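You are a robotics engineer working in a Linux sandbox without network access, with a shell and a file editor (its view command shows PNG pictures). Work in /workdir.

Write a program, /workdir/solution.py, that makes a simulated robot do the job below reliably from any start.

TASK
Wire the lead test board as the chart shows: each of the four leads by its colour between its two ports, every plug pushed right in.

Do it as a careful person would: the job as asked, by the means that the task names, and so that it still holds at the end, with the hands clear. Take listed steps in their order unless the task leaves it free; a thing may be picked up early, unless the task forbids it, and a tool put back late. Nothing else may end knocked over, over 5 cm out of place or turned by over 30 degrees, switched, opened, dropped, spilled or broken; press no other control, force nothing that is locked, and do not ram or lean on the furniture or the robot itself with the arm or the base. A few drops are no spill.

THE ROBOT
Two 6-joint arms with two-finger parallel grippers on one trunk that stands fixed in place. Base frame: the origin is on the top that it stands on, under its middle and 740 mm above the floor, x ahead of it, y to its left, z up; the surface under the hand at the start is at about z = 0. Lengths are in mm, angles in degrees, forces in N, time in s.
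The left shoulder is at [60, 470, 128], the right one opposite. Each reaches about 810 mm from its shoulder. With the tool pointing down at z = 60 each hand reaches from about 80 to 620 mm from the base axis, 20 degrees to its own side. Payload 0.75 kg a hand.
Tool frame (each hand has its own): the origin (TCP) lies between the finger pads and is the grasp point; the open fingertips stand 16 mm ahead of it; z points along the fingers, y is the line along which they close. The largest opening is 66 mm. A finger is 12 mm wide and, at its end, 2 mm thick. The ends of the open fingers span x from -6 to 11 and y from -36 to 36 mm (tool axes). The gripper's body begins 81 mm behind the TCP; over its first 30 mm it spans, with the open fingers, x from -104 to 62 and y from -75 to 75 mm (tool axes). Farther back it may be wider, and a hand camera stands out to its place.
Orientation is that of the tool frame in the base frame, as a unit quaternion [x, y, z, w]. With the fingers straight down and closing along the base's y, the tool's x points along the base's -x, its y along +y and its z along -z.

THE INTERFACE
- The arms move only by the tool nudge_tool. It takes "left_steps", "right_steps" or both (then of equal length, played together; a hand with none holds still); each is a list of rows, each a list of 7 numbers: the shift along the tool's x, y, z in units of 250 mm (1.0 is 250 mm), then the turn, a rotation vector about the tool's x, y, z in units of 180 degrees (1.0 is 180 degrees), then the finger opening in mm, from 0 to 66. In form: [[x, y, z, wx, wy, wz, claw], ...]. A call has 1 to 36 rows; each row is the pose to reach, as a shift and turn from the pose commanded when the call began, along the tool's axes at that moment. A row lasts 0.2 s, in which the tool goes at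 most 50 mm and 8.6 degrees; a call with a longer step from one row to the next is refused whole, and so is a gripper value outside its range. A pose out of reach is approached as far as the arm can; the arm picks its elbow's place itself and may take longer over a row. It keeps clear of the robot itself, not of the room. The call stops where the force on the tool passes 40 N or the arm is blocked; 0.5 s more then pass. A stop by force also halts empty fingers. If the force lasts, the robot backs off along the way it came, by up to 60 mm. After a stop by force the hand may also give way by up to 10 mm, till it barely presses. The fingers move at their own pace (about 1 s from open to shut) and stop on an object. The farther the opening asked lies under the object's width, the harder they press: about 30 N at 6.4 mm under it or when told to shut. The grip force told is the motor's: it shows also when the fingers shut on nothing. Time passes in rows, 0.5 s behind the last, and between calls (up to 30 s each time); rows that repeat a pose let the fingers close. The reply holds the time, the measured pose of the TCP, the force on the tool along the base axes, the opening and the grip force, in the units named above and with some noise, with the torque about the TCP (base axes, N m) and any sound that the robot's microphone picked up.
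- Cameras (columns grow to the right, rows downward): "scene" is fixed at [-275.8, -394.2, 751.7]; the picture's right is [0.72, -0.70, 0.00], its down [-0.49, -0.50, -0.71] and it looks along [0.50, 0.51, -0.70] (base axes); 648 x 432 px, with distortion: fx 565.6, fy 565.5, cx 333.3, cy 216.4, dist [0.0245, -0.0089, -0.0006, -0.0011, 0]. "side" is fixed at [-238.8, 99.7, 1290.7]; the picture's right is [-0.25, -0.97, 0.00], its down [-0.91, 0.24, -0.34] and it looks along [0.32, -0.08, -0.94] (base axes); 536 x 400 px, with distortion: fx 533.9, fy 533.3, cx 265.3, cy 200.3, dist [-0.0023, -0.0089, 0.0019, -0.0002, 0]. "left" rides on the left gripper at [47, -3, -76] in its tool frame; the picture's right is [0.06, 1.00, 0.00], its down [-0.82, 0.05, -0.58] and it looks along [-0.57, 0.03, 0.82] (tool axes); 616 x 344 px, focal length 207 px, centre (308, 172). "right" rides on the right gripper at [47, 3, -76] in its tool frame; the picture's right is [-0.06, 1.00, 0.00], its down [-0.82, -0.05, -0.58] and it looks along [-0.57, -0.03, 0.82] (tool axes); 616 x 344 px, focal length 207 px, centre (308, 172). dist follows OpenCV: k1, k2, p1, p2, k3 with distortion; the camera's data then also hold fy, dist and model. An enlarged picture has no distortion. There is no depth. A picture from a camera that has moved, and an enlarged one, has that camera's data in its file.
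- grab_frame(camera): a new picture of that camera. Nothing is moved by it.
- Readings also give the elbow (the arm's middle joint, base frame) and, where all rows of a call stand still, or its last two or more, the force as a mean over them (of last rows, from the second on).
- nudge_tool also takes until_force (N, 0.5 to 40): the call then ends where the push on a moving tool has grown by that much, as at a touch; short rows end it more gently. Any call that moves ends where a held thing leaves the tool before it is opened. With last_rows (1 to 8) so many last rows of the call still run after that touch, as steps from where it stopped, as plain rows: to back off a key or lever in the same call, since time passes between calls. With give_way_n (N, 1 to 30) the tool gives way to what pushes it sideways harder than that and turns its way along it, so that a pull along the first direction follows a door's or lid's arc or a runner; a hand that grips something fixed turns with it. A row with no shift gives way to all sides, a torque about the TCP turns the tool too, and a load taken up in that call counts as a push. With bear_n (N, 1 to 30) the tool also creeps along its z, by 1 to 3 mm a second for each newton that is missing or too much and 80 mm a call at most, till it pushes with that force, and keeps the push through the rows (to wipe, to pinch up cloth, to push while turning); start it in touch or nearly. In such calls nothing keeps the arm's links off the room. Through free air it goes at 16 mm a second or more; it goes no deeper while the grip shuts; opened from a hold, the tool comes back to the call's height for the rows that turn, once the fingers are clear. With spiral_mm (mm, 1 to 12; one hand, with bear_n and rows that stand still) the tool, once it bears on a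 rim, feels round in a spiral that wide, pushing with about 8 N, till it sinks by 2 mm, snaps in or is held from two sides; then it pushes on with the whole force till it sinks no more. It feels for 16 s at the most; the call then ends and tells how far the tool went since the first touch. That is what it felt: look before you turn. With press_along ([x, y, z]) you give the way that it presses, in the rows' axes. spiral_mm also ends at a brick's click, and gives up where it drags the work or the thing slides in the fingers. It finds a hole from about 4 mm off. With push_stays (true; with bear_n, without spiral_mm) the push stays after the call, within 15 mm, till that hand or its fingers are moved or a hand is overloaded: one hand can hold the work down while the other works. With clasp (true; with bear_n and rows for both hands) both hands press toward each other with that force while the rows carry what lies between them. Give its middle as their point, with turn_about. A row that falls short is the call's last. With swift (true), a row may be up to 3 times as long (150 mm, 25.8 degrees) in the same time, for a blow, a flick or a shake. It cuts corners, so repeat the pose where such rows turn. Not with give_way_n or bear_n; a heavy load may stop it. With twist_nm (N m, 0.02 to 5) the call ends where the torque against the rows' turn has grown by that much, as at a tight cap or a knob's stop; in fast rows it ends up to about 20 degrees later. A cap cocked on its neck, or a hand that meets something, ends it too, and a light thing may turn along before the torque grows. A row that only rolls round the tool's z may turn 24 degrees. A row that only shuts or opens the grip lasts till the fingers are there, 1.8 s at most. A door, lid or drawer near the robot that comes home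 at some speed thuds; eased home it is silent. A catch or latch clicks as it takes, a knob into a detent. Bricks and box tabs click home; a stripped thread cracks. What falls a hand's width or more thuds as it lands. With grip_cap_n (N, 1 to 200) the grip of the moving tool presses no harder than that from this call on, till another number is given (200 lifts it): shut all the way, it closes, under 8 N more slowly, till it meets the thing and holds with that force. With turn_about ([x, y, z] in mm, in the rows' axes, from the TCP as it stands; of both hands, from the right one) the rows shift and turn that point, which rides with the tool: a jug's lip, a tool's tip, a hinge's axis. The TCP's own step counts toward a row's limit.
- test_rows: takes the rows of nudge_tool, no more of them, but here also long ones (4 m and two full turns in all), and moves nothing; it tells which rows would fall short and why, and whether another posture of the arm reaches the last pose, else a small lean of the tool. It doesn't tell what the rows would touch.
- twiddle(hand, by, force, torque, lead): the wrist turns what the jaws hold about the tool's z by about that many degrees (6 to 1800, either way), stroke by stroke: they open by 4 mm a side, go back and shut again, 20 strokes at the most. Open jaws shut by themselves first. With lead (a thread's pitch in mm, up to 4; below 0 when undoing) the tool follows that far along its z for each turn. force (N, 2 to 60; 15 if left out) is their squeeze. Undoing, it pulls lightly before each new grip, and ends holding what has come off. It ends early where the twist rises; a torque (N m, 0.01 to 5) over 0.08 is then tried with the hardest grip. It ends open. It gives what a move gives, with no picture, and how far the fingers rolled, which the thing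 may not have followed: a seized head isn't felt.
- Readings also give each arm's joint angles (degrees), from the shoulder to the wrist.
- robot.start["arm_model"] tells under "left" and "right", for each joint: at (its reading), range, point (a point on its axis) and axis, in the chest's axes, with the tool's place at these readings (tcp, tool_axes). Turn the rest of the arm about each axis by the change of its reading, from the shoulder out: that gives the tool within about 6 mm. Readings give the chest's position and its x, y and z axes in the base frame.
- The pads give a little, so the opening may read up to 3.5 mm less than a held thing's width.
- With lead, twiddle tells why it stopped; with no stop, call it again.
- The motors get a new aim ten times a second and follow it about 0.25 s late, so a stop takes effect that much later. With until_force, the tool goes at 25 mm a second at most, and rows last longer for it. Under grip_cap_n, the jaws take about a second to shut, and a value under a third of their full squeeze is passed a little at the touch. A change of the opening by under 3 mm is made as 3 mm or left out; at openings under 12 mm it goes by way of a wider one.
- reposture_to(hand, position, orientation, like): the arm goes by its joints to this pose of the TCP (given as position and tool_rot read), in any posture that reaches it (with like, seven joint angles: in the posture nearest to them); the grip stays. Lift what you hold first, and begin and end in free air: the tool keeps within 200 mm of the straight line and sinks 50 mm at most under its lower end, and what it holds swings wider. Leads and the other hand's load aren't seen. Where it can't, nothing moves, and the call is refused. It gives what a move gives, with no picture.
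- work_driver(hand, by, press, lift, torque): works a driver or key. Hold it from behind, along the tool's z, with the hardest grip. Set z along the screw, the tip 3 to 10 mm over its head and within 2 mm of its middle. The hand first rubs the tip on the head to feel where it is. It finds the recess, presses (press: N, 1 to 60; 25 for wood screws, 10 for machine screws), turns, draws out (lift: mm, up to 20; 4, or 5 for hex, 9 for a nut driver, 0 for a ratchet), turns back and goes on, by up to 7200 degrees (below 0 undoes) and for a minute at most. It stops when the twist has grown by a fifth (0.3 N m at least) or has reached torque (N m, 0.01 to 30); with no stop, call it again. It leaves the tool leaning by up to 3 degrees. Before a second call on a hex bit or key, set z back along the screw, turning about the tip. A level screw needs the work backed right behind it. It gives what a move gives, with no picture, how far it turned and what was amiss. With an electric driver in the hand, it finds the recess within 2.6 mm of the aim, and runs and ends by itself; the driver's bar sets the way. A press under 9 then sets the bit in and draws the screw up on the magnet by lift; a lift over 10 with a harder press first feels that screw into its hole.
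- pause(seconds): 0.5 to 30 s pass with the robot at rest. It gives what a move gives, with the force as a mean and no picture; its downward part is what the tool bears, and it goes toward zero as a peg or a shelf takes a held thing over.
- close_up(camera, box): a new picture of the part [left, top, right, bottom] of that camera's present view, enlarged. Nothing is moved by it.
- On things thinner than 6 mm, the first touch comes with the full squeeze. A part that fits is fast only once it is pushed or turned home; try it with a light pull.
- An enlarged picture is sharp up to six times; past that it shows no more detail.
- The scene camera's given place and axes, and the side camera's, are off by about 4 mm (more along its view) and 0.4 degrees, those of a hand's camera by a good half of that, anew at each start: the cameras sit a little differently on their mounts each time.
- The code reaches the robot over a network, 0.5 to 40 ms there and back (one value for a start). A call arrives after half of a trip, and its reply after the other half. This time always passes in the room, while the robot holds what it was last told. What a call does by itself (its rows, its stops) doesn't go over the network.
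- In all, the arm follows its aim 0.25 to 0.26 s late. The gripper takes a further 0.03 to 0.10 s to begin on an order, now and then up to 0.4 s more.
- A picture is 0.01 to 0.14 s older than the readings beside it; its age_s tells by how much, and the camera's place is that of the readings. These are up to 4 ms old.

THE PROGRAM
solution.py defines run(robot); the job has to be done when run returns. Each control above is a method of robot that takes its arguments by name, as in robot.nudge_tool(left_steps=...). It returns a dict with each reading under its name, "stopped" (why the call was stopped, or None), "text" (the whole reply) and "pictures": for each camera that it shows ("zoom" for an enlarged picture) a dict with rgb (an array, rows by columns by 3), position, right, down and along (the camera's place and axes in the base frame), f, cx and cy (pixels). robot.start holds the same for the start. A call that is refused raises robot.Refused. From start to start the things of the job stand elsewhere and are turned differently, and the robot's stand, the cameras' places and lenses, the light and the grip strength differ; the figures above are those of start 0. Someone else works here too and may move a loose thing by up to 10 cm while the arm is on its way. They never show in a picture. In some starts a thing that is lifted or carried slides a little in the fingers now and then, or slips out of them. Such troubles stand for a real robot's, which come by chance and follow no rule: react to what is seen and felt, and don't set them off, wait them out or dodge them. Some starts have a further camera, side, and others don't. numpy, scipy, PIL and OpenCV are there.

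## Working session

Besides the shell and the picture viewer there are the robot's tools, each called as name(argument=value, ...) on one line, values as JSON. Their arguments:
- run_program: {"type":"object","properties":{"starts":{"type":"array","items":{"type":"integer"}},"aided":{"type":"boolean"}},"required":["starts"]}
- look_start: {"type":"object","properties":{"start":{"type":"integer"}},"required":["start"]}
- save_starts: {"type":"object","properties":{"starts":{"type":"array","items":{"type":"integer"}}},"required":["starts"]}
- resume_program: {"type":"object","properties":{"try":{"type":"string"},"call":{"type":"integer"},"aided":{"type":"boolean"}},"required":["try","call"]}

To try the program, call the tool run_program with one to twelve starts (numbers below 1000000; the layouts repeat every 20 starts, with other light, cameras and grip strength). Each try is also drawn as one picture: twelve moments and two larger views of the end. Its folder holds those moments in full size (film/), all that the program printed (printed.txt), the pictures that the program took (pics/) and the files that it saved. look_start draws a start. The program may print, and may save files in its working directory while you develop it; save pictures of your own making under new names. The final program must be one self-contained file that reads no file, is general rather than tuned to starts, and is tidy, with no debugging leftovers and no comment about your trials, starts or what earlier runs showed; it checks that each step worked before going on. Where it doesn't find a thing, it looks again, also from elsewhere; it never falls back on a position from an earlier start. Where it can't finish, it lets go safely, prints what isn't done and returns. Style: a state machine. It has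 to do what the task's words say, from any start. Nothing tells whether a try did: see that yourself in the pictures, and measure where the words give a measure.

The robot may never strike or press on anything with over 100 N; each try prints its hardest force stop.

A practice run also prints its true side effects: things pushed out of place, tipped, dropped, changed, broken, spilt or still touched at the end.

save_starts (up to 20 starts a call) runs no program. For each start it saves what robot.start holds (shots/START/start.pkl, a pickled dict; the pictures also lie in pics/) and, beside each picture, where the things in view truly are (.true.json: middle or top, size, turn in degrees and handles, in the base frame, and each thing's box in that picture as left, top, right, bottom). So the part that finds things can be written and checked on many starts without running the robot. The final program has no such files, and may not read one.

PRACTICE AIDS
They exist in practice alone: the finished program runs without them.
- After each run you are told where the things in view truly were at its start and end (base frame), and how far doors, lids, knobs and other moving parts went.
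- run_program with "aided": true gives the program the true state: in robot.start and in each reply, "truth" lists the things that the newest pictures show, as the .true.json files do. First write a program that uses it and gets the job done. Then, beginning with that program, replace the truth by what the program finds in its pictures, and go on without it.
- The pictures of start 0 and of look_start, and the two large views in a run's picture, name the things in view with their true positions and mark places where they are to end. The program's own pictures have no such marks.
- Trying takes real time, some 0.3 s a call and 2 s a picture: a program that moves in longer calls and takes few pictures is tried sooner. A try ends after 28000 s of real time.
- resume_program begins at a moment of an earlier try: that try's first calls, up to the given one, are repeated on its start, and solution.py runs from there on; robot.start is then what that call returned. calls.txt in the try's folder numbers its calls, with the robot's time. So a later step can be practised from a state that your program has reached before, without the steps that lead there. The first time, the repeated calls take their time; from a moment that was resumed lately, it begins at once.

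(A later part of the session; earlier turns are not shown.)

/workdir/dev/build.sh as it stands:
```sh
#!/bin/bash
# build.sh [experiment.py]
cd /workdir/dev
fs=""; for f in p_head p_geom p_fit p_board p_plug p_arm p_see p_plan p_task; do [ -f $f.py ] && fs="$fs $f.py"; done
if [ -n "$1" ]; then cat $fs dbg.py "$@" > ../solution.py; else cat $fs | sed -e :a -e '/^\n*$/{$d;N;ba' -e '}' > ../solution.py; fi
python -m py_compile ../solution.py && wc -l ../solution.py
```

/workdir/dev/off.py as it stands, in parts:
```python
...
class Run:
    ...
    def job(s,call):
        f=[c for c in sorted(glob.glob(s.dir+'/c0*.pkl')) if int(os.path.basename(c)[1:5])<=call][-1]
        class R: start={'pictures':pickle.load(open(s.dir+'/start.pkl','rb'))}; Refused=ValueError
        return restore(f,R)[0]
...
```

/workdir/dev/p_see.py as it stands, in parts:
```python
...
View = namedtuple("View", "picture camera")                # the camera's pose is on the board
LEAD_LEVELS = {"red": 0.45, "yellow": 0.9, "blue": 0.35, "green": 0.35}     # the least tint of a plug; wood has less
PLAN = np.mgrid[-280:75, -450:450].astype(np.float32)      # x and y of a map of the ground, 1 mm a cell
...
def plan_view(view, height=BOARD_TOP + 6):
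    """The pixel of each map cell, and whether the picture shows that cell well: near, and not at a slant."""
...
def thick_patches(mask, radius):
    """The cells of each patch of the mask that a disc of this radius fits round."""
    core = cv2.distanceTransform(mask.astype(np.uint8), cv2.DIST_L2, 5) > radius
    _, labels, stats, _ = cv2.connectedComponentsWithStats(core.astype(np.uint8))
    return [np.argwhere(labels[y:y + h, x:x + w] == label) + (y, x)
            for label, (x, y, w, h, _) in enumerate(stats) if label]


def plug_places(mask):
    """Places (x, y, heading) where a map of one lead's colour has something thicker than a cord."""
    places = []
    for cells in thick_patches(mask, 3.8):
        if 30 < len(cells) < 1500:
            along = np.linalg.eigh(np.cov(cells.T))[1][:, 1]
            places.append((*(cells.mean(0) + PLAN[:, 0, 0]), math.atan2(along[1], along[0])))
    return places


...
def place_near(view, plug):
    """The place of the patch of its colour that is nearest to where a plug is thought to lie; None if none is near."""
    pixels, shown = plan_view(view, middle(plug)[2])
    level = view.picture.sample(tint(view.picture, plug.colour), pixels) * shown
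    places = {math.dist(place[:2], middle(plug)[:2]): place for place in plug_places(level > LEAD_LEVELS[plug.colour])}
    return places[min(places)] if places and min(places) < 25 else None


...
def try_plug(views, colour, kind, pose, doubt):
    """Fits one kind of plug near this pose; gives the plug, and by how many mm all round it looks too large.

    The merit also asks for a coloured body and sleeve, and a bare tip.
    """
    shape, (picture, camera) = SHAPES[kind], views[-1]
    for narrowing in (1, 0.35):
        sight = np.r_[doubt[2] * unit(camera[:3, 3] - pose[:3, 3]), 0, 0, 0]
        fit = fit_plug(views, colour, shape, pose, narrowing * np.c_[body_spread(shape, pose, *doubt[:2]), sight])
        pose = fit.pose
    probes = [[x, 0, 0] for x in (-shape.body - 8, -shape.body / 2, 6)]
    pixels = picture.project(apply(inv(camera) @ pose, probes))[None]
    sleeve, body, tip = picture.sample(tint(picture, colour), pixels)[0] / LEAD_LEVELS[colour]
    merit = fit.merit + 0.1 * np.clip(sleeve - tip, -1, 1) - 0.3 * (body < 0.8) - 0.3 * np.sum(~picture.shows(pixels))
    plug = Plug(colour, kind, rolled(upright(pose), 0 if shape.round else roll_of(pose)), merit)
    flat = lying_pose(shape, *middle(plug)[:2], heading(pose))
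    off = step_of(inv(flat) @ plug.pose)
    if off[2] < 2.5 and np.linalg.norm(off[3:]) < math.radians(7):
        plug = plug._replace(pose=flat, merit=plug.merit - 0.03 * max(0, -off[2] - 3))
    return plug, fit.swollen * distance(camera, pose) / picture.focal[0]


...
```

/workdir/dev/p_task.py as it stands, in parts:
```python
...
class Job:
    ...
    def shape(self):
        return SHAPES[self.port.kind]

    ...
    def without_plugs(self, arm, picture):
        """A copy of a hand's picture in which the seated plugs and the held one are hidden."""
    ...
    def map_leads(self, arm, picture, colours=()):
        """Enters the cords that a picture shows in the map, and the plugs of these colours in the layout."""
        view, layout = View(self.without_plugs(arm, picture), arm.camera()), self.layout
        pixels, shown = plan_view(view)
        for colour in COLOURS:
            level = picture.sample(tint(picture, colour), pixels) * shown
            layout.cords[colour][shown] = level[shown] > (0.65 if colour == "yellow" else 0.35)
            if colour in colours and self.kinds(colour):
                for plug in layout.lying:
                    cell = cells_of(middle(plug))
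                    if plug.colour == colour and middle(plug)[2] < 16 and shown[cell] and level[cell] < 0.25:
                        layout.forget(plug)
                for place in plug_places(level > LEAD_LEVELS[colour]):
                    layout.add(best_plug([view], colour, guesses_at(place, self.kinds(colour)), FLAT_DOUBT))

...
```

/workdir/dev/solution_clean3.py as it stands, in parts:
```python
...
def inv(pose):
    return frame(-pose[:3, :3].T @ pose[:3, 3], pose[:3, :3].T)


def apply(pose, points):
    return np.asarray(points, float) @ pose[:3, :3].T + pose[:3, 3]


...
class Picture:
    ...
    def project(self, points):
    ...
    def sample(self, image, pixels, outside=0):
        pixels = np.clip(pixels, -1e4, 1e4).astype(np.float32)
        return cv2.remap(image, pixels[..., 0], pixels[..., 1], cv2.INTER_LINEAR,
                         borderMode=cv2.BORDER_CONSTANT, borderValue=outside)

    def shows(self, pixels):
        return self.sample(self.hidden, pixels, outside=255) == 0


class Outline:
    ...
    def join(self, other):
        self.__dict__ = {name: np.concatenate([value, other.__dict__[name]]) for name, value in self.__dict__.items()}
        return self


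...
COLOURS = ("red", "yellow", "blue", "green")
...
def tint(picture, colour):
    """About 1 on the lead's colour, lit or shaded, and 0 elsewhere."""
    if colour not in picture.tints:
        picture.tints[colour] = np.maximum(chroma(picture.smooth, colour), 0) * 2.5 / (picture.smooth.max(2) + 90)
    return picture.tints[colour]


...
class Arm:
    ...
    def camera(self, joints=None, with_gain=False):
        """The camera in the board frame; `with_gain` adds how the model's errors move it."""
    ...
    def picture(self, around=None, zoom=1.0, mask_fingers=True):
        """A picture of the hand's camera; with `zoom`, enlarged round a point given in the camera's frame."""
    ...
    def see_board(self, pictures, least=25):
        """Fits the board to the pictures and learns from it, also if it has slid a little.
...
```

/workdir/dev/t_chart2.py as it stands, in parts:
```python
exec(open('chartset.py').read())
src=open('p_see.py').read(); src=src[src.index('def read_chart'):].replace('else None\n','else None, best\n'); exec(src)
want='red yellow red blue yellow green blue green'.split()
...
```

```bash
cd /workdir/dev; mkdir -p bak9; cp p_*.py bak9/; cat dl.py; python - <<'EOF'
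s=open('p_see.py').read()
s=s.replace('''def plug_places(mask):
    """Places (x, y, heading) where a map of one lead's colour has something thicker than a cord."""
    places = []
    for cells in thick_patches(mask, 3.8):
''','''def plug_places(level, colour):
    """Places (x, y, heading) where a map of one lead's tint has something thicker than a cord. Highlights are paler."""
    full, pale = level > LEAD_LEVELS[colour], level > 0.65 * LEAD_LEVELS[colour]
    enclosed = cv2.morphologyEx(full.astype(np.uint8), cv2.MORPH_CLOSE, np.ones((5, 5))) > 0
    places = []
    for cells in thick_patches(pale & enclosed, 3.8):
''')
s=s.replace('''for place in plug_places(level > LEAD_LEVELS[plug.colour])}''','''for place in plug_places(level, plug.colour)}''')
s=s.replace('''    probes = [[x, 0, 0] for x in (-shape.body - 8, -shape.body / 2, 6)]
    pixels = picture.project(apply(inv(camera) @ pose, probes))[None]
    sleeve, body, tip = picture.sample(tint(picture, colour), pixels)[0] / LEAD_LEVELS[colour]
    merit = fit.merit + 0.1 * np.clip(sleeve - tip, -1, 1) - 0.3 * (body < 0.8) - 0.3 * np.sum(~picture.shows(pixels))
''','''    probes = [[-shape.body - 8, 0, 0], [6, 0, 0], *([-shape.body / 2, y, 0] for y in (0, -3.5, 3.5))]
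    pixels = picture.project(apply(inv(camera) @ pose, probes))[None]
    sleeve, tip, *body = picture.sample(tint(picture, colour), pixels)[0] / LEAD_LEVELS[colour]
    merit = fit.merit + 0.1 * np.clip(sleeve - tip, -1, 1) - 0.3 * (max(body[0], np.mean(body)) < 0.8)
    merit -= 0.3 * np.sum(~picture.shows(pixels[:, :3]))
''')
open('p_see.py','w').write(s)
s=open('p_task.py').read()
s=s.replace("plug_places(level > LEAD_LEVELS[colour])","plug_places(level, colour)")
open('p_task.py','w').write(s)
EOF
diff bak9/p_see.py p_see.py; diff bak9/p_task.py p_task.py
cat > t_hl.py <<'EOF'
import sys,re
exec(open('/workdir/dev/off.py').read())
def old_places(level,colour):
    out=[]
    for cells in thick_patches(level>LEAD_LEVELS[colour],3.8):
        if 30<len(cells)<1500: out.append(cells.mean(0)+PLAN[:,0,0])
    return out
def one(name):
    R=Run(name); log=open(R.dir+'/log.txt').read().splitlines(); out=[]; n=0
    calls={int(l.split()[0]):l.split()[-1] for l in open(R.dir+'/calls.txt') if l.split() and l.split()[0].isdigit()}
    for l in log:
        m=re.match(r'\[(\d+)\] == choose -> APPROACH .* (red|yellow|blue|green) (\w+) \((-?\d+),(-?\d+),.* (left|right) direct',l)
        if not m: continue
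        ck=int(m[1]); col=m[2]; side=m[6]
        wide=min(c for c in R.map if c>ck)
        if calls.get(wide+1)!='close_up': continue
        j=R.job(ck); j.held=None
        arm,ps=R.pic(j,side,wide,50,wide+1)
        if not arm.see_board([j.without_plugs(arm,ps[0])]): continue
        for k,pic in enumerate(ps):
            view=View(j.without_plugs(arm,pic),arm.camera()); pixels,shown=plan_view(view)
            for c in (COLOURS if k==0 else [col]):
                level=pic.sample(tint(pic,c),pixels)*shown
                a=old_places(level,c); b=[np.array(p[:2]) for p in plug_places(level,c)]; n+=1
                da=[p.round(0).tolist() for p in a if not any(math.dist(p,q)<2.5 for q in b)]
                db=[p.round(0).tolist() for p in b if not any(math.dist(p,q)<2.5 for q in a)]
                if da or db: out.append(f'{name} {wide+k} {"wide" if k==0 else "ZOOM"} {c}{"*" if c==col else ""} want({m[4]},{m[5]}) old {da} new {db}')
    return out,n
from multiprocessing import Pool
names=[os.path.basename(d) for d in sorted(glob.glob('/workdir/runs/037_*')+glob.glob('/workdir/runs/033_*'))]
with Pool(8) as P: res=P.map(one,names)
lines=[l for o,n in res for l in o]; print(len(lines),'differences of',sum(n for o,n in res))
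open('/tmp/hl.txt','w').write('\n'.join(lines))
print('\n'.join(l for l in lines if 'ZOOM' in l))
print(Counter((l.split()[3].strip('*'), 'old []' in l, 'new []' in l) for l in lines if 'wide' in l.split()[2]))
EOF
./build.sh; nproc; time python t_hl.py
```

```text
import os,pickle,time,json
for f in('p_head','p_geom','p_fit','p_board','p_plug','p_arm','p_see','p_plan','p_task'):
    if os.path.exists(f'/workdir/dev/{f}.py'): exec(compile(open(f'/workdir/dev/{f}.py').read(),f,'exec'))
from mont import mont
np.set_printoptions(precision=2, suppress=True, linewidth=190)
def draw(fit,k=0,scale=1,pose=None):
    pic=fit.pictures[k]; im=cv2.resize(pic.rgb[...,::-1],None,fx=scale,fy=scale,interpolation=cv2.INTER_CUBIC)
    im[cv2.resize(cv2.morphologyEx(pic.hidden,cv2.MORPH_GRADIENT,np.ones((2,2))),im.shape[1::-1])>0]=(255,0,255)
    n=0
    for s in fit.sets:
        px=(pic.project(apply(fit.pose,s.outline.point))+.5)*scale-.5
        for q,g in zip(px,fit.good[n:n+s.count]): cv2.circle(im,(int(np.clip(q[0],-99,9999)*16),int(np.clip(q[1],-99,9999)*16)),18,(255,255,0) if g else (255,0,255),-1,cv2.LINE_AA,4)
        n+=s.count
    return im
def board_truth(things):
    b=[t for t in things if t['name']=='lead test board'][0]; return frame(b['centre'][:2]+[0],rot(2,np.radians(b['yaw']+90)))
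41,42c41,44
< def plug_places(mask):
<     """Places (x, y, heading) where a map of one lead's colour has something thicker than a cord."""
---
> def plug_places(level, colour):
>     """Places (x, y, heading) where a map of one lead's tint has something thicker than a cord. Highlights are paler."""
>     full, pale = level > LEAD_LEVELS[colour], level > 0.65 * LEAD_LEVELS[colour]
>     enclosed = cv2.morphologyEx(full.astype(np.uint8), cv2.MORPH_CLOSE, np.ones((5, 5))) > 0
44c46
<     for cells in thick_patches(mask, 3.8):
---
>     for cells in thick_patches(pale & enclosed, 3.8):
79c81
<     places = {math.dist(place[:2], middle(plug)[:2]): place for place in plug_places(level > LEAD_LEVELS[plug.colour])}
---
>     places = {math.dist(place[:2], middle(plug)[:2]): place for place in plug_places(level, plug.colour)}
98c100
<     probes = [[x, 0, 0] for x in (-shape.body - 8, -shape.body / 2, 6)]
---
>     probes = [[-shape.body - 8, 0, 0], [6, 0, 0], *([-shape.body / 2, y, 0] for y in (0, -3.5, 3.5))]
100,101c102,104
<     sleeve, body, tip = picture.sample(tint(picture, colour), pixels)[0] / LEAD_LEVELS[colour]
<     merit = fit.merit + 0.1 * np.clip(sleeve - tip, -1, 1) - 0.3 * (body < 0.8) - 0.3 * np.sum(~picture.shows(pixels))
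---
>     sleeve, tip, *body = picture.sample(tint(picture, colour), pixels)[0] / LEAD_LEVELS[colour]
>     merit = fit.merit + 0.1 * np.clip(sleeve - tip, -1, 1) - 0.3 * (max(body[0], np.mean(body)) < 0.8)
>     merit -= 0.3 * np.sum(~picture.shows(pixels[:, :3]))
180c180
<                 for place in plug_places(level > LEAD_LEVELS[colour]):
---
>                 for place in plug_places(level, colour):
1783 ../solution.py
2
14 differences of 1615
033_start512 218 ZOOM yellow* want(-87,71) old [[-87.0, 77.0]] new [[-87.0, 69.0]]
033_start519 33 ZOOM green* want(10,-70) old [[-34.0, -71.0]] new [[-34.0, -68.0]]
037_start702 213 ZOOM yellow* want(-80,25) old [] new [[-82.0, 25.0]]
037_start702 216 ZOOM yellow* want(-81,25) old [] new [[-82.0, 25.0]]
037_start702 224 ZOOM yellow* want(-81,25) old [] new [[-82.0, 25.0]]
037_start702 227 ZOOM yellow* want(-81,25) old [] new [[-83.0, 26.0]]
037_start702 235 ZOOM yellow* want(-81,25) old [[-85.0, 35.0], [-81.0, 18.0]] new [[-83.0, 26.0]]
037_start722 222 ZOOM yellow* want(-60,25) old [[-56.0, 15.0]] new [[-59.0, 25.0]]
037_start722 228 ZOOM yellow* want(-60,26) old [] new [[-59.0, 28.0]]
Counter({('yellow', False, False): 3, ('yellow', True, False): 2})
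real	1m22.126s
user	2m40.130s
sys	0m1.669s
```

```bash
cd /workdir/dev; grep " wide " /tmp/hl.txt; ./build.sh; cd ..; awk 'length>120' solution.py; grep -nE "truth|open\(|pickle|imwrite|\.save|import " solution.py; grep -n "print(" solution.py; grep -niE "#.*(start|trial|run |earlier|test)|\"\"\".*(start|trial|earlier)" solution.py; python -m pyflakes solution.py 2>&1 | head; diff dev/solution_clean3.py solution.py | grep -c '^[<>]'; md5sum solution.py; cp solution.py dev/solution_clean4.py
```

```text
037_start702 212 wide yellow* want(-80,25) old [[-79.0, 15.0]] new [[-82.0, 26.0]]
037_start702 215 wide yellow* want(-81,25) old [] new [[-82.0, 26.0]]
037_start702 223 wide yellow* want(-81,25) old [[-80.0, 17.0]] new [[-83.0, 26.0]]
037_start702 226 wide yellow* want(-81,25) old [] new [[-83.0, 26.0]]
037_start702 234 wide yellow* want(-81,25) old [[-85.0, 35.0], [-80.0, 17.0]] new [[-83.0, 26.0]]
1783 ../solution.py
7:import copy
8:import itertools
9:import math
10:from collections import Counter, namedtuple
11:from enum import Enum
13:import cv2
14:import numpy as np
15:from scipy.linalg import expm
16:from scipy.spatial.transform import Rotation
1257:                print(f"{state.name} broke off: {error}")
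1260:        print("Not done: " + ", ".join(left) if left else "All eight plugs are in as the chart shows.")
1436:        print("The test board wasn't found.")
1450:                print(f"The {arm.side} hand's camera doesn't make out the board.")
1475:        print("The chart couldn't be read.")
330:# ---------------------------------------------------------------- the test board
python3.13: No module named pyflakes
27
27feb7ecdba3a2e1ad15958937b91714  solution.py
```

run_program(starts=[800,801,802,803,804,805,806,807,808,809,810,811])

```text
start 800: the program ran to its end; ended at 572 s after 437 calls; force stops 0; side effects: none; picture: runs/038_start800/film.png
truly, at the start (base frame, mm): red lead middle [155.0, -214.0, 10.0]; red wide plug middle [124.0, -73.0, 13.0], turned 4.0 degrees; red narrow plug middle [168.0, -69.0, 13.0], turned 4.0 degrees; yellow lead middle [129.0, 213.0, 10.0]; yellow wide plug middle [116.0, 68.0, 13.0], turned -176.0 degrees; yellow barrel plug middle [160.0, 71.0, 14.0], turned -176.0 degrees; blue lead middle [225.0, 218.0, 10.0]; blue wide plug middle [212.0, 74.0, 13.0], turned -176.0 degrees; blue narrow plug middle [256.0, 76.0, 13.0], turned -176.0 degrees; green lead middle [251.0, -208.0, 10.0]; green jack plug middle [220.0, -63.0, 14.0], turned 4.0 degrees; green jack plug middle [264.0, -61.0, 14.0], turned 4.0 degrees; lead test board middle [250.0, 6.0, 69.0], turned -86.0 degrees; wiring chart middle [544.0, 55.0, 133.0], turned -91.0 degrees; blue polishing cloth middle [308.0, 524.0, 18.0], its own corners [[249.0, 597.0, 9.0], [287.0, 515.0, 1.0], [296.0, 469.0, 4.0], [362.0, 604.0, 1.0]], 26% lying open
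truly, at the end (base frame, mm): red lead middle [158.0, 190.0, 29.0]; red wide plug middle [298.0, 126.0, 40.0], turned 94.0 degrees; red narrow plug middle [289.0, 281.0, 40.0], turned -86.0 degrees; yellow lead middle [222.0, 130.0, 31.0]; yellow wide plug middle [292.0, 227.0, 40.0], turned -87.0 degrees; yellow barrel plug middle [309.0, -43.0, 40.0], turned -87.0 degrees; blue lead middle [258.0, -31.0, 20.0]; blue wide plug middle [301.0, 72.0, 40.0], turned -86.0 degrees; blue narrow plug middle [319.0, -208.0, 40.0], turned -88.0 degrees; green lead middle [247.0, -223.0, 22.0]; green jack plug middle [315.0, -97.0, 40.0], turned -86.0 degrees; green jack plug middle [325.0, -262.0, 40.0], turned -87.0 degrees; blue polishing cloth middle [308.0, 524.0, 18.0], its own corners [[249.0, 597.0, 9.0], [287.0, 515.0, 1.0], [296.0, 469.0, 4.0], [362.0, 604.0, 1.0]], 26% lying open; purple t-shirt middle [369.0, -567.0, 44.0], its own corners (two of the hem, then the upper outer ends) [[462.0, -559.0, 4.0], [358.0, -586.0, 2.0], [449.0, -439.0, 12.0], [437.0, -627.0, 1.0]], the middle of its top edge [258.0, -536.0, 4.0], 12% lying open; lead test board middle [251.0, 6.0, 69.0], turned -86.0 degrees
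All eight plugs are in as the chart shows.

start 801: the program ran to its end; ended at 522 s after 397 calls; force stops 0; side effects: none; picture: runs/038_start801/film.png
truly, at the start (base frame, mm): red lead middle [205.0, -214.0, 10.0]; red wide plug middle [181.0, -71.0, 13.0], turned 1.0 degrees; red narrow plug middle [225.0, -69.0, 13.0], turned 1.0 degrees; yellow lead middle [200.0, 215.0, 10.0]; yellow wide plug middle [180.0, 70.0, 13.0], turned -179.0 degrees; yellow barrel plug middle [224.0, 71.0, 14.0], turned -179.0 degrees; blue lead middle [296.0, 215.0, 10.0]; blue wide plug middle [276.0, 71.0, 13.0], turned -179.0 degrees; blue narrow plug middle [320.0, 71.0, 13.0], turned -179.0 degrees; green lead middle [301.0, -213.0, 10.0]; green jack plug middle [277.0, -66.0, 14.0], turned 1.0 degrees; green jack plug middle [321.0, -66.0, 14.0], turned 1.0 degrees; lead test board middle [310.0, 1.0, 69.0], turned -89.0 degrees; wiring chart middle [598.0, 42.0, 133.0], turned -90.0 degrees
truly, at the end (base frame, mm): red lead middle [270.0, 153.0, 22.0]; red wide plug middle [364.0, 119.0, 40.0], turned -89.0 degrees; red narrow plug middle [363.0, 274.0, 40.0], turned -89.0 degrees; yellow lead middle [299.0, 119.0, 22.0]; yellow wide plug middle [363.0, 220.0, 40.0], turned -89.0 degrees; yellow barrel plug middle [366.0, -51.0, 40.0], turned -90.0 degrees; blue lead middle [315.0, -36.0, 22.0]; blue wide plug middle [364.0, 65.0, 40.0], turned -90.0 degrees; blue narrow plug middle [368.0, -216.0, 40.0], turned -90.0 degrees; green lead middle [284.0, -224.0, 22.0]; green jack plug middle [370.0, -105.0, 40.0], turned -89.0 degrees; green jack plug middle [372.0, -270.0, 40.0], turned -90.0 degrees; blue polishing cloth middle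 [358.0, 524.0, 18.0], its own corners [[299.0, 597.0, 9.0], [337.0, 515.0, 1.0], [346.0, 469.0, 4.0], [412.0, 604.0, 1.0]], 26% lying open; purple t-shirt middle [419.0, -567.0, 44.0], its own corners (two of the hem, then the upper outer ends) [[512.0, -559.0, 4.0], [408.0, -586.0, 2.0], [499.0, -439.0, 12.0], [487.0, -627.0, 1.0]], the middle of its top edge [308.0, -536.0, 4.0], 12% lying open; lead test board middle [311.0, 1.0, 69.0], turned -89.0 degrees
All eight plugs are in as the chart shows.

start 802: the program ran to its end; ended at 555 s after 420 calls; force stops 0; side effects: none; picture: runs/038_start802/film.png
truly, at the start (base frame, mm): red lead middle [231.0, -254.0, 10.0]; red wide plug middle [213.0, -110.0, 13.0], turned -2.0 degrees; red narrow plug middle [257.0, -110.0, 13.0], turned -2.0 degrees; yellow lead middle [243.0, 175.0, 10.0]; yellow wide plug middle [217.0, 31.0, 13.0], turned 178.0 degrees; yellow barrel plug middle [261.0, 30.0, 14.0], turned 178.0 degrees; blue lead middle [339.0, 171.0, 10.0]; blue wide plug middle [313.0, 28.0, 13.0], turned 178.0 degrees; blue narrow plug middle [357.0, 26.0, 13.0], turned 178.0 degrees; green lead middle [327.0, -257.0, 10.0]; green jack plug middle [309.0, -109.0, 14.0], turned -2.0 degrees; green jack plug middle [353.0, -111.0, 14.0], turned -2.0 degrees; lead test board middle [345.0, -43.0, 69.0], turned -92.0 degrees; wiring chart middle [632.0, 5.0, 133.0], turned -92.0 degrees
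truly, at the end (base frame, mm): red lead middle [309.0, 110.0, 21.0]; red wide plug middle [403.0, 72.0, 40.0], turned -92.0 degrees; red narrow plug middle [409.0, 227.0, 40.0], turned -91.0 degrees; yellow lead middle [331.0, 82.0, 29.0]; yellow wide plug middle [406.0, 173.0, 40.0], turned -92.0 degrees; yellow barrel plug middle [398.0, -98.0, 40.0], turned -92.0 degrees; blue lead middle [350.0, -80.0, 21.0]; blue wide plug middle [402.0, 18.0, 40.0], turned -92.0 degrees; blue narrow plug middle [394.0, -263.0, 40.0], turned -92.0 degrees; green lead middle [308.0, -266.0, 21.0]; green jack plug middle [400.0, -152.0, 40.0], turned -91.0 degrees; green jack plug middle [395.0, -317.0, 40.0], turned -92.0 degrees; blue polishing cloth middle [408.0, 474.0, 18.0], its own corners [[349.0, 547.0, 9.0], [387.0, 465.0, 1.0], [396.0, 419.0, 4.0], [462.0, 554.0, 1.0]], 26% lying open; purple t-shirt middle [469.0, -617.0, 44.0], its own corners (two of the hem, then the upper outer ends) [[562.0, -609.0, 4.0], [458.0, -636.0, 2.0], [549.0, -489.0, 12.0], [537.0, -677.0, 1.0]], the middle of its top edge [358.0, -586.0, 4.0], 12% lying open; lead test board middle [345.0, -43.0, 69.0], turned -92.0 degrees; wiring chart middle [632.0, 5.0, 133.0], turned -92.0 degrees
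All eight plugs are in as the chart shows.

start 803: the program ran to its end; ended at 548 s after 413 calls; force stops 1, the hardest at 40 N; side effects: none; picture: runs/038_start803/film.png
truly, at the start (base frame, mm): red lead middle [255.0, -99.0, 10.0]; red wide plug middle [232.0, 44.0, 13.0], turned 0.0 degrees; red narrow plug middle [277.0, 45.0, 13.0], turned 0.0 degrees; yellow lead middle [254.0, 329.0, 10.0]; yellow wide plug middle [232.0, 185.0, 13.0], turned -180.0 degrees; yellow barrel plug middle [276.0, 185.0, 14.0], turned -180.0 degrees; blue lead middle [350.0, 328.0, 10.0]; blue wide plug middle [328.0, 185.0, 13.0], turned -180.0 degrees; blue narrow plug middle [372.0, 184.0, 13.0], turned -180.0 degrees; green lead middle [351.0, -99.0, 10.0]; green jack plug middle [328.0, 47.0, 14.0], turned 0.0 degrees; green jack plug middle [372.0, 47.0, 14.0], turned 0.0 degrees; lead test board middle [362.0, 115.0, 69.0], turned -90.0 degrees; blue polishing cloth middle [408.0, 624.0, 18.0], its own corners [[349.0, 697.0, 9.0], [387.0, 615.0, 1.0], [396.0, 569.0, 4.0], [462.0, 704.0, 1.0]], 26% lying open; wiring chart middle [642.0, 123.0, 133.0], turned -88.0 degrees
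truly, at the end (base frame, mm): red lead middle [356.0, 250.0, 28.0]; red wide plug middle [418.0, 232.0, 41.0], turned -90.0 degrees; red narrow plug middle [418.0, 386.0, 40.0], turned -88.0 degrees; yellow lead middle [343.0, 239.0, 25.0]; yellow wide plug middle [418.0, 332.0, 40.0], turned -90.0 degrees; yellow barrel plug middle [418.0, 62.0, 40.0], turned -91.0 degrees; blue lead middle [375.0, 85.0, 22.0]; blue wide plug middle [418.0, 177.0, 40.0], turned -90.0 degrees; blue narrow plug middle [419.0, -104.0, 40.0], turned -90.0 degrees; green lead middle [346.0, -115.0, 21.0]; green jack plug middle [422.0, 7.0, 40.0], turned -90.0 degrees; green jack plug middle [422.0, -157.0, 40.0], turned -90.0 degrees; blue polishing cloth middle [408.0, 624.0, 18.0], its own corners [[349.0, 697.0, 9.0], [387.0, 615.0, 1.0], [396.0, 569.0, 4.0], [462.0, 704.0, 1.0]], 26% lying open; purple t-shirt middle [468.0, -467.0, 44.0], its own corners (two of the hem, then the upper outer ends) [[562.0, -459.0, 4.0], [458.0, -486.0, 2.0], [549.0, -339.0, 12.0], [537.0, -527.0, 1.0]], the middle of its top edge [358.0, -436.0, 4.0], 12% lying open; lead test board middle [363.0, 114.0, 69.0], turned -90.0 degrees
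All eight plugs are in as the chart shows.

start 804: the program ran to its end; ended at 559 s after 426 calls; force stops 0; side effects: none; picture: runs/038_start804/film.png
truly, at the start (base frame, mm): red lead middle [252.0, -243.0, 10.0]; red wide plug middle [233.0, -99.0, 13.0], turned -1.0 degrees; red narrow plug middle [277.0, -100.0, 13.0], turned -1.0 degrees; yellow lead middle [261.0, 185.0, 10.0]; yellow wide plug middle [236.0, 42.0, 13.0], turned 179.0 degrees; yellow barrel plug middle [280.0, 40.0, 14.0], turned 179.0 degrees; blue lead middle [358.0, 182.0, 10.0]; blue wide plug middle [332.0, 39.0, 13.0], turned 179.0 degrees; blue narrow plug middle [376.0, 38.0, 13.0], turned 179.0 degrees; green lead middle [348.0, -245.0, 10.0]; green jack plug middle [329.0, -98.0, 14.0], turned -1.0 degrees; green jack plug middle [373.0, -99.0, 14.0], turned -1.0 degrees; lead test board middle [365.0, -32.0, 69.0], turned -91.0 degrees; wiring chart middle [645.0, -35.0, 133.0], turned -90.0 degrees
truly, at the end (base frame, mm): red lead middle [335.0, 116.0, 22.0]; red wide plug middle [422.0, 84.0, 41.0], turned -91.0 degrees; red narrow plug middle [427.0, 239.0, 40.0], turned -91.0 degrees; yellow lead middle [359.0, 86.0, 23.0]; yellow wide plug middle [425.0, 185.0, 40.0], turned -91.0 degrees; yellow barrel plug middle [419.0, -86.0, 40.0], turned -91.0 degrees; blue lead middle [371.0, -69.0, 20.0]; blue wide plug middle [421.0, 30.0, 40.0], turned -92.0 degrees; blue narrow plug middle [416.0, -251.0, 40.0], turned -92.0 degrees; green lead middle [340.0, -262.0, 23.0]; green jack plug middle [421.0, -140.0, 40.0], turned -91.0 degrees; green jack plug middle [418.0, -305.0, 40.0], turned -92.0 degrees; blue polishing cloth middle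 [408.0, 474.0, 18.0], its own corners [[349.0, 547.0, 9.0], [387.0, 465.0, 1.0], [396.0, 419.0, 4.0], [462.0, 554.0, 1.0]], 26% lying open; purple t-shirt middle [469.0, -617.0, 44.0], its own corners (two of the hem, then the upper outer ends) [[562.0, -609.0, 4.0], [458.0, -636.0, 2.0], [549.0, -489.0, 12.0], [537.0, -677.0, 1.0]], the middle of its top edge [358.0, -586.0, 4.0], 12% lying open; lead test board middle [366.0, -32.0, 69.0], turned -91.0 degrees
All eight plugs are in as the chart shows.

start 805: the program ran to its end; ended at 552 s after 411 calls; force stops 0; side effects: none; picture: runs/038_start805/film.png
truly, at the start (base frame, mm): red lead middle [186.0, -227.0, 10.0]; red wide plug middle [161.0, -84.0, 13.0], turned 1.0 degrees; red narrow plug middle [205.0, -82.0, 13.0], turned 1.0 degrees; yellow lead middle [179.0, 202.0, 10.0]; yellow wide plug middle [159.0, 57.0, 13.0], turned -179.0 degrees; yellow barrel plug middle [203.0, 58.0, 14.0], turned -179.0 degrees; blue lead middle [275.0, 202.0, 10.0]; blue wide plug middle [255.0, 59.0, 13.0], turned -179.0 degrees; blue narrow plug middle [299.0, 59.0, 13.0], turned -179.0 degrees; green lead middle [282.0, -225.0, 10.0]; green jack plug middle [257.0, -79.0, 14.0], turned 1.0 degrees; green jack plug middle [301.0, -78.0, 14.0], turned 1.0 degrees; lead test board middle [290.0, -11.0, 69.0], turned -89.0 degrees; wiring chart middle [580.0, 6.0, 133.0], turned -92.0 degrees
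truly, at the end (base frame, mm): red lead middle [213.0, 185.0, 23.0]; red wide plug middle [344.0, 107.0, 41.0], turned -89.0 degrees; red narrow plug middle [342.0, 262.0, 40.0], turned -89.0 degrees; yellow lead middle [268.0, 113.0, 30.0]; yellow wide plug middle [342.0, 208.0, 40.0], turned -89.0 degrees; yellow barrel plug middle [347.0, -63.0, 40.0], turned -90.0 degrees; blue lead middle [297.0, -49.0, 20.0]; blue wide plug middle [345.0, 53.0, 40.0], turned -89.0 degrees; blue narrow plug middle [350.0, -228.0, 40.0], turned -90.0 degrees; green lead middle [276.0, -241.0, 23.0]; green jack plug middle [351.0, -117.0, 40.0], turned -88.0 degrees; green jack plug middle [353.0, -282.0, 40.0], turned -90.0 degrees; blue polishing cloth middle [358.0, 524.0, 18.0], its own corners [[299.0, 597.0, 9.0], [337.0, 515.0, 1.0], [346.0, 469.0, 4.0], [412.0, 604.0, 1.0]], 26% lying open; purple t-shirt middle [419.0, -567.0, 44.0], its own corners (two of the hem, then the upper outer ends) [[512.0, -559.0, 4.0], [408.0, -586.0, 2.0], [499.0, -439.0, 12.0], [487.0, -627.0, 1.0]], the middle of its top edge [308.0, -536.0, 4.0], 12% lying open; lead test board middle [291.0, -11.0, 69.0], turned -89.0 degrees
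All eight plugs are in as the chart shows.

start 806: the program ran to its end; ended at 544 s after 406 calls; force stops 0; side effects: none; picture: runs/038_start806/film.png
truly, at the start (base frame, mm): red lead middle [231.0, -266.0, 10.0]; red wide plug middle [212.0, -122.0, 13.0], turned -1.0 degrees; red narrow plug middle [256.0, -122.0, 13.0], turned -1.0 degrees; yellow lead middle [241.0, 163.0, 10.0]; yellow wide plug middle [215.0, 19.0, 13.0], turned 179.0 degrees; yellow barrel plug middle [259.0, 18.0, 14.0], turned 179.0 degrees; blue lead middle [337.0, 160.0, 10.0]; blue wide plug middle [311.0, 17.0, 13.0], turned 179.0 degrees; blue narrow plug middle [355.0, 15.0, 13.0], turned 179.0 degrees; green lead middle [327.0, -268.0, 10.0]; green jack plug middle [308.0, -121.0, 14.0], turned -1.0 degrees; green jack plug middle [352.0, -122.0, 14.0], turned -1.0 degrees; lead test board middle [344.0, -54.0, 69.0], turned -91.0 degrees; wiring chart middle [637.0, -33.0, 133.0], turned -87.0 degrees; blue polishing cloth middle [408.0, 474.0, 18.0], its own corners [[349.0, 547.0, 9.0], [387.0, 465.0, 1.0], [396.0, 419.0, 4.0], [462.0, 554.0, 1.0]], 26% lying open
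truly, at the end (base frame, mm): red lead middle [325.0, 85.0, 24.0]; red wide plug middle [402.0, 61.0, 41.0], turned -91.0 degrees; red narrow plug middle [406.0, 216.0, 40.0], turned -90.0 degrees; yellow lead middle [335.0, 69.0, 21.0]; yellow wide plug middle [404.0, 162.0, 40.0], turned -92.0 degrees; yellow barrel plug middle [398.0, -109.0, 40.0], turned -92.0 degrees; blue lead middle [350.0, -92.0, 20.0]; blue wide plug middle [401.0, 7.0, 40.0], turned -92.0 degrees; blue narrow plug middle [395.0, -273.0, 40.0], turned -92.0 degrees; green lead middle [320.0, -284.0, 22.0]; green jack plug middle [400.0, -163.0, 40.0], turned -91.0 degrees; green jack plug middle [396.0, -328.0, 40.0], turned -92.0 degrees; blue polishing cloth middle [408.0, 474.0, 18.0], its own corners [[349.0, 547.0, 9.0], [387.0, 465.0, 1.0], [396.0, 419.0, 4.0], [462.0, 554.0, 1.0]], 26% lying open; purple t-shirt middle [469.0, -617.0, 44.0], its own corners (two of the hem, then the upper outer ends) [[562.0, -609.0, 4.0], [458.0, -636.0, 2.0], [549.0, -489.0, 12.0], [537.0, -677.0, 1.0]], the middle of its top edge [358.0, -586.0, 4.0], 12% lying open; lead test board middle [345.0, -55.0, 69.0], turned -91.0 degrees
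All eight plugs are in as the chart shows.

start 807: the program ran to its end; ended at 562 s after 424 calls; force stops 1, the hardest at 40 N; side effects: none; picture: runs/038_start807/film.png
truly, at the start (base frame, mm): red lead middle [190.0, -202.0, 10.0]; red wide plug middle [170.0, -58.0, 13.0], turned -1.0 degrees; red narrow plug middle [214.0, -58.0, 13.0], turned -1.0 degrees; yellow lead middle [197.0, 227.0, 10.0]; yellow wide plug middle [173.0, 83.0, 13.0], turned 179.0 degrees; yellow barrel plug middle [217.0, 82.0, 14.0], turned 179.0 degrees; blue lead middle [293.0, 224.0, 10.0]; blue wide plug middle [269.0, 81.0, 13.0], turned 179.0 degrees; blue narrow plug middle [313.0, 80.0, 13.0], turned 179.0 degrees; green lead middle [286.0, -203.0, 10.0]; green jack plug middle [266.0, -56.0, 14.0], turned -1.0 degrees; green jack plug middle [310.0, -57.0, 14.0], turned -1.0 degrees; lead test board middle [301.0, 10.0, 69.0], turned -91.0 degrees; wiring chart middle [595.0, 15.0, 133.0], turned -90.0 degrees
truly, at the end (base frame, mm): red lead middle [231.0, 209.0, 22.0]; red wide plug middle [359.0, 127.0, 41.0], turned -91.0 degrees; red narrow plug middle [362.0, 282.0, 40.0], turned -91.0 degrees; yellow lead middle [284.0, 135.0, 29.0]; yellow wide plug middle [361.0, 228.0, 40.0], turned -91.0 degrees; yellow barrel plug middle [356.0, -43.0, 40.0], turned -91.0 degrees; blue lead middle [309.0, -28.0, 20.0]; blue wide plug middle [358.0, 73.0, 40.0], turned -91.0 degrees; blue narrow plug middle [354.0, -209.0, 40.0], turned -91.0 degrees; green lead middle [277.0, -218.0, 22.0]; green jack plug middle [358.0, -98.0, 40.0], turned -90.0 degrees; green jack plug middle [356.0, -262.0, 40.0], turned -91.0 degrees; blue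 polishing cloth middle [358.0, 524.0, 18.0], its own corners [[299.0, 597.0, 9.0], [337.0, 515.0, 1.0], [346.0, 469.0, 4.0], [412.0, 604.0, 1.0]], 26% lying open; purple t-shirt middle [419.0, -567.0, 44.0], its own corners (two of the hem, then the upper outer ends) [[512.0, -559.0, 4.0], [408.0, -586.0, 2.0], [499.0, -439.0, 12.0], [487.0, -627.0, 1.0]], the middle of its top edge [308.0, -536.0, 4.0], 12% lying open; lead test board middle [302.0, 10.0, 69.0], turned -91.0 degrees
All eight plugs are in as the chart shows.

start 808: the program ran to its end; ended at 547 s after 418 calls; force stops 0; side effects: none; picture: runs/038_start808/film.png
truly, at the start (base frame, mm): red lead middle [185.0, -225.0, 10.0]; red wide plug middle [161.0, -82.0, 13.0], turned 1.0 degrees; red narrow plug middle [205.0, -80.0, 13.0], turned 1.0 degrees; yellow lead middle [180.0, 204.0, 10.0]; yellow wide plug middle [159.0, 59.0, 13.0], turned -179.0 degrees; yellow barrel plug middle [203.0, 60.0, 14.0], turned -179.0 degrees; blue lead middle [276.0, 204.0, 10.0]; blue wide plug middle [255.0, 61.0, 13.0], turned -179.0 degrees; blue narrow plug middle [299.0, 60.0, 13.0], turned -179.0 degrees; green lead middle [281.0, -224.0, 10.0]; green jack plug middle [257.0, -77.0, 14.0], turned 1.0 degrees; green jack plug middle [301.0, -77.0, 14.0], turned 1.0 degrees; lead test board middle [290.0, -10.0, 69.0], turned -89.0 degrees; wiring chart middle [575.0, 47.0, 133.0], turned -90.0 degrees; blue polishing cloth middle [359.0, 524.0, 18.0], its own corners [[299.0, 597.0, 9.0], [337.0, 515.0, 1.0], [346.0, 469.0, 4.0], [412.0, 604.0, 1.0]], 26% lying open
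truly, at the end (base frame, mm): red lead middle [213.0, 185.0, 22.0]; red wide plug middle [344.0, 108.0, 41.0], turned -90.0 degrees; red narrow plug middle [343.0, 263.0, 40.0], turned -89.0 degrees; yellow lead middle [269.0, 115.0, 30.0]; yellow wide plug middle [343.0, 209.0, 40.0], turned -90.0 degrees; yellow barrel plug middle [346.0, -62.0, 40.0], turned -90.0 degrees; blue lead middle [296.0, -47.0, 20.0]; blue wide plug middle [344.0, 54.0, 40.0], turned -90.0 degrees; blue narrow plug middle [348.0, -227.0, 40.0], turned -90.0 degrees; green lead middle [275.0, -241.0, 23.0]; green jack plug middle [350.0, -116.0, 40.0], turned -89.0 degrees; green jack plug middle [352.0, -281.0, 40.0], turned -90.0 degrees; blue polishing cloth middle [359.0, 524.0, 18.0], its own corners [[299.0, 597.0, 9.0], [337.0, 515.0, 1.0], [346.0, 469.0, 4.0], [412.0, 604.0, 1.0]], 26% lying open; purple t-shirt middle [418.0, -568.0, 44.0], its own corners (two of the hem, then the upper outer ends) [[512.0, -560.0, 4.0], [408.0, -587.0, 2.0], [499.0, -439.0, 12.0], [487.0, -627.0, 1.0]], the middle of its top edge [308.0, -536.0, 4.0], 12% lying open; lead test board middle [291.0, -10.0, 69.0], turned -89.0 degrees; wiring chart middle [575.0, 47.0, 133.0], turned -90.0 degrees
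All eight plugs are in as the chart shows.

start 809: the program ran to its end; ended at 546 s after 409 calls; force stops 0; side effects: none; picture: runs/038_start809/film.png
truly, at the start (base frame, mm): red lead middle [250.0, -254.0, 10.0]; red wide plug middle [229.0, -110.0, 13.0], turned -1.0 degrees; red narrow plug middle [273.0, -110.0, 13.0], turned -1.0 degrees; yellow lead middle [254.0, 175.0, 10.0]; yellow wide plug middle [231.0, 31.0, 13.0], turned 179.0 degrees; yellow barrel plug middle [275.0, 30.0, 14.0], turned 179.0 degrees; blue lead middle [351.0, 173.0, 10.0]; blue wide plug middle [327.0, 30.0, 13.0], turned 179.0 degrees; blue narrow plug middle [371.0, 29.0, 13.0], turned 179.0 degrees; green lead middle [346.0, -255.0, 10.0]; green jack plug middle [325.0, -108.0, 14.0], turned -1.0 degrees; green jack plug middle [369.0, -108.0, 14.0], turned -1.0 degrees; lead test board middle [360.0, -41.0, 69.0], turned -91.0 degrees; wiring chart middle [645.0, -35.0, 133.0], turned -90.0 degrees
truly, at the end (base frame, mm): red lead middle [328.0, 107.0, 21.0]; red wide plug middle [416.0, 76.0, 40.0], turned -91.0 degrees; red narrow plug middle [419.0, 231.0, 40.0], turned -91.0 degrees; yellow lead middle [351.0, 77.0, 23.0]; yellow wide plug middle [418.0, 177.0, 40.0], turned -91.0 degrees; yellow barrel plug middle [415.0, -95.0, 40.0], turned -91.0 degrees; blue lead middle [365.0, -78.0, 20.0]; blue wide plug middle [416.0, 22.0, 40.0], turned -91.0 degrees; blue narrow plug middle [414.0, -259.0, 40.0], turned -91.0 degrees; green lead middle [342.0, -269.0, 23.0]; green jack plug middle [418.0, -149.0, 40.0], turned -90.0 degrees; green jack plug middle [416.0, -313.0, 40.0], turned -91.0 degrees; blue polishing cloth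 middle [409.0, 474.0, 18.0], its own corners [[349.0, 547.0, 9.0], [387.0, 465.0, 1.0], [396.0, 419.0, 4.0], [462.0, 554.0, 1.0]], 26% lying open; purple t-shirt middle [468.0, -618.0, 44.0], its own corners (two of the hem, then the upper outer ends) [[562.0, -610.0, 4.0], [458.0, -637.0, 2.0], [549.0, -489.0, 12.0], [537.0, -677.0, 1.0]], the middle of its top edge [358.0, -586.0, 4.0], 12% lying open; lead test board middle [361.0, -41.0, 69.0], turned -91.0 degrees
All eight plugs are in as the chart shows.

start 810: the program ran to its end; ended at 599 s after 468 calls; force stops 0; side effects: none; picture: runs/038_start810/film.png
truly, at the start (base frame, mm): red lead middle [198.0, -213.0, 10.0]; red wide plug middle [174.0, -70.0, 13.0], turned 1.0 degrees; red narrow plug middle [218.0, -68.0, 13.0], turned 1.0 degrees; yellow lead middle [193.0, 216.0, 10.0]; yellow wide plug middle [173.0, 72.0, 13.0], turned -179.0 degrees; yellow barrel plug middle [217.0, 72.0, 14.0], turned -179.0 degrees; blue lead middle [289.0, 216.0, 10.0]; blue wide plug middle [269.0, 73.0, 13.0], turned -179.0 degrees; blue narrow plug middle [313.0, 72.0, 13.0], turned -179.0 degrees; green lead middle [294.0, -211.0, 10.0]; green jack plug middle [270.0, -65.0, 14.0], turned 1.0 degrees; green jack plug middle [314.0, -64.0, 14.0], turned 1.0 degrees; lead test board middle [303.0, 2.0, 69.0], turned -89.0 degrees; wiring chart middle [585.0, 7.0, 133.0], turned -90.0 degrees; blue polishing cloth middle [358.0, 524.0, 18.0], its own corners [[299.0, 597.0, 9.0], [337.0, 515.0, 1.0], [346.0, 469.0, 4.0], [412.0, 604.0, 1.0]], 26% lying open
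truly, at the end (base frame, mm): red lead middle [227.0, 197.0, 22.0]; red wide plug middle [358.0, 120.0, 41.0], turned -89.0 degrees; red narrow plug middle [357.0, 275.0, 40.0], turned -89.0 degrees; yellow lead middle [282.0, 128.0, 31.0]; yellow wide plug middle [357.0, 221.0, 40.0], turned -90.0 degrees; yellow barrel plug middle [360.0, -50.0, 40.0], turned -90.0 degrees; blue lead middle [312.0, -35.0, 20.0]; blue wide plug middle [358.0, 66.0, 40.0], turned -91.0 degrees; blue narrow plug middle [362.0, -215.0, 40.0], turned -90.0 degrees; green lead middle [288.0, -226.0, 22.0]; green jack plug middle [364.0, -104.0, 40.0], turned -89.0 degrees; green jack plug middle [366.0, -269.0, 40.0], turned -90.0 degrees; blue polishing cloth middle [358.0, 524.0, 18.0], its own corners [[299.0, 597.0, 9.0], [337.0, 515.0, 1.0], [346.0, 469.0, 4.0], [412.0, 604.0, 1.0]], 26% lying open; purple t-shirt middle [419.0, -567.0, 44.0], its own corners (two of the hem, then the upper outer ends) [[512.0, -559.0, 4.0], [408.0, -586.0, 2.0], [499.0, -439.0, 12.0], [487.0, -627.0, 1.0]], the middle of its top edge [308.0, -536.0, 4.0], 12% lying open; lead test board middle [305.0, 2.0, 69.0], turned -89.0 degrees
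All eight plugs are in as the chart shows.

start 811: the program ran to its end; ended at 548 s after 423 calls; force stops 0; side effects: none; picture: runs/038_start811/film.png
truly, at the start (base frame, mm): red lead middle [241.0, -175.0, 10.0]; red wide plug middle [218.0, -32.0, 13.0], turned 1.0 degrees; red narrow plug middle [262.0, -31.0, 13.0], turned 1.0 degrees; yellow lead middle [236.0, 253.0, 10.0]; yellow wide plug middle [216.0, 109.0, 13.0], turned -179.0 degrees; yellow barrel plug middle [260.0, 109.0, 14.0], turned -179.0 degrees; blue lead middle [333.0, 253.0, 10.0]; blue wide plug middle [312.0, 110.0, 13.0], turned -179.0 degrees; blue narrow plug middle [356.0, 109.0, 13.0], turned -179.0 degrees; green lead middle [337.0, -174.0, 10.0]; green jack plug middle [313.0, -28.0, 14.0], turned 1.0 degrees; green jack plug middle [357.0, -27.0, 14.0], turned 1.0 degrees; lead test board middle [347.0, 39.0, 69.0], turned -89.0 degrees; wiring chart middle [642.0, 86.0, 133.0], turned -89.0 degrees
truly, at the end (base frame, mm): red lead middle [303.0, 198.0, 22.0]; red wide plug middle [401.0, 158.0, 40.0], turned -90.0 degrees; red narrow plug middle [400.0, 312.0, 40.0], turned -89.0 degrees; yellow lead middle [335.0, 157.0, 23.0]; yellow wide plug middle [400.0, 258.0, 40.0], turned -89.0 degrees; yellow barrel plug middle [403.0, -13.0, 40.0], turned -90.0 degrees; blue lead middle [351.0, 4.0, 20.0]; blue wide plug middle [401.0, 104.0, 40.0], turned -90.0 degrees; blue narrow plug middle [405.0, -177.0, 40.0], turned -92.0 degrees; green lead middle [331.0, -187.0, 22.0]; green jack plug middle [407.0, -67.0, 40.0], turned -89.0 degrees; green jack plug middle [408.0, -231.0, 40.0], turned -90.0 degrees; blue polishing cloth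 middle [409.0, 574.0, 18.0], its own corners [[349.0, 647.0, 9.0], [387.0, 565.0, 1.0], [396.0, 519.0, 4.0], [462.0, 654.0, 1.0]], 26% lying open; purple t-shirt middle [468.0, -518.0, 44.0], its own corners (two of the hem, then the upper outer ends) [[562.0, -510.0, 4.0], [458.0, -537.0, 2.0], [549.0, -389.0, 12.0], [537.0, -577.0, 1.0]], the middle of its top edge [358.0, -486.0, 4.0], 12% lying open; lead test board middle [348.0, 40.0, 69.0], turned -89.0 degrees
All eight plugs are in as the chart shows.
```

```bash
cd /workdir/dev; cat endcheck.py | head -40; cat endmont.py; cd ..; python dev/endmont.py 038
```

```text
import numpy as np,sys
# order: red wide, red narrow, yellow wide, yellow barrel, blue wide, blue narrow, jack AUDIO, jack AUX ; board
D={
300:([298,127,289,281,292,227,309,-43,301,73,320,-208,316,-97,326,-261],[251,6]),
301:([364,119,363,273,363,220,366,-51,365,65,368,-216,370,-105,372,-270],[311,1]),
302:([404,72,409,227,407,173,399,-98,402,18,394,-263,400,-152,395,-317],[346,-43]),
303:([417,232,418,387,417,332,418,62,418,178,419,-103,421,8,422,-157],[363,115]),
304:([423,84,427,239,425,184,419,-86,422,30,416,-251,421,-140,418,-305],[366,-32]),
305:([344,107,342,261,342,208,347,-63,344,53,350,-228,351,-118,353,-282],[291,-11]),
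306:([402,61,406,216,404,162,398,-109,401,7,395,-274,400,-163,396,-328],[345,-55]),
307:([359,126,362,280,361,227,356,-44,358,73,353,-209,358,-98,355,-263],[302,10]),
308:([344,108,343,263,343,209,346,-62,345,54,348,-227,350,-116,352,-281],[291,-10]),
309:([417,76,419,231,418,177,416,-94,416,22,414,-259,418,-148,417,-313],[361,-40]),
310:([358,120,357,275,357,220,360,-50,358,66,362,-215,364,-104,365,-269],[305,2]),
311:([401,157,400,311,400,258,403,-13,402,103,405,-177,407,-67,409,-232],[348,39]),
}
Y=np.array([117.1,272.3,218.3,-53,63.1,-218.2,-107,-272.2])
X=np.array([54.3,55.3,54.3,54.9,54.3,55.3,57.9,57.9])
def check(D):
  for k,(p,b) in D.items():
    p=np.array(p,float).reshape(8,2)-b
    yaws=np.radians(np.arange(-6,6,0.01))
    def f(a):
        c,s=np.cos(a),np.sin(a); return np.c_[c*p[:,0]+s*p[:,1],-s*p[:,0]+c*p[:,1]]
    a=min(yaws,key=lambda a:np.var(f(a)[:,0]-X))
    q=f(a); print(k,'yaw %.1f'%np.degrees(a),'dx',np.round(q[:,0]-X,1),'max dy %.1f'%np.abs(q[:,1]-Y).max())
if __name__=='__main__': check(D)
import sys,glob,cv2,numpy as np
def mont(dirs,out):
    rows=[]
    for d in dirs:
        z=sorted(glob.glob(d+'/pics/*_zoom.png'),key=lambda s:int(s.split('/')[-1].split('_')[0]))[-4:]
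        ims=[cv2.resize(cv2.imread(f),(400,224),interpolation=cv2.INTER_AREA)[::-1,::-1].copy() for f in z]
        cv2.putText(ims[0],d.split('start')[-1],(4,20),0,0.7,(0,255,255),2)
        rows.append(np.hstack(ims))
    cv2.imwrite(out,np.vstack(rows))
ds=sorted(glob.glob('runs/'+sys.argv[1]+'_*'))
mont(ds[:6],'v/a.png'); 
if ds[6:]: mont(ds[6:],'v/b.png')
```

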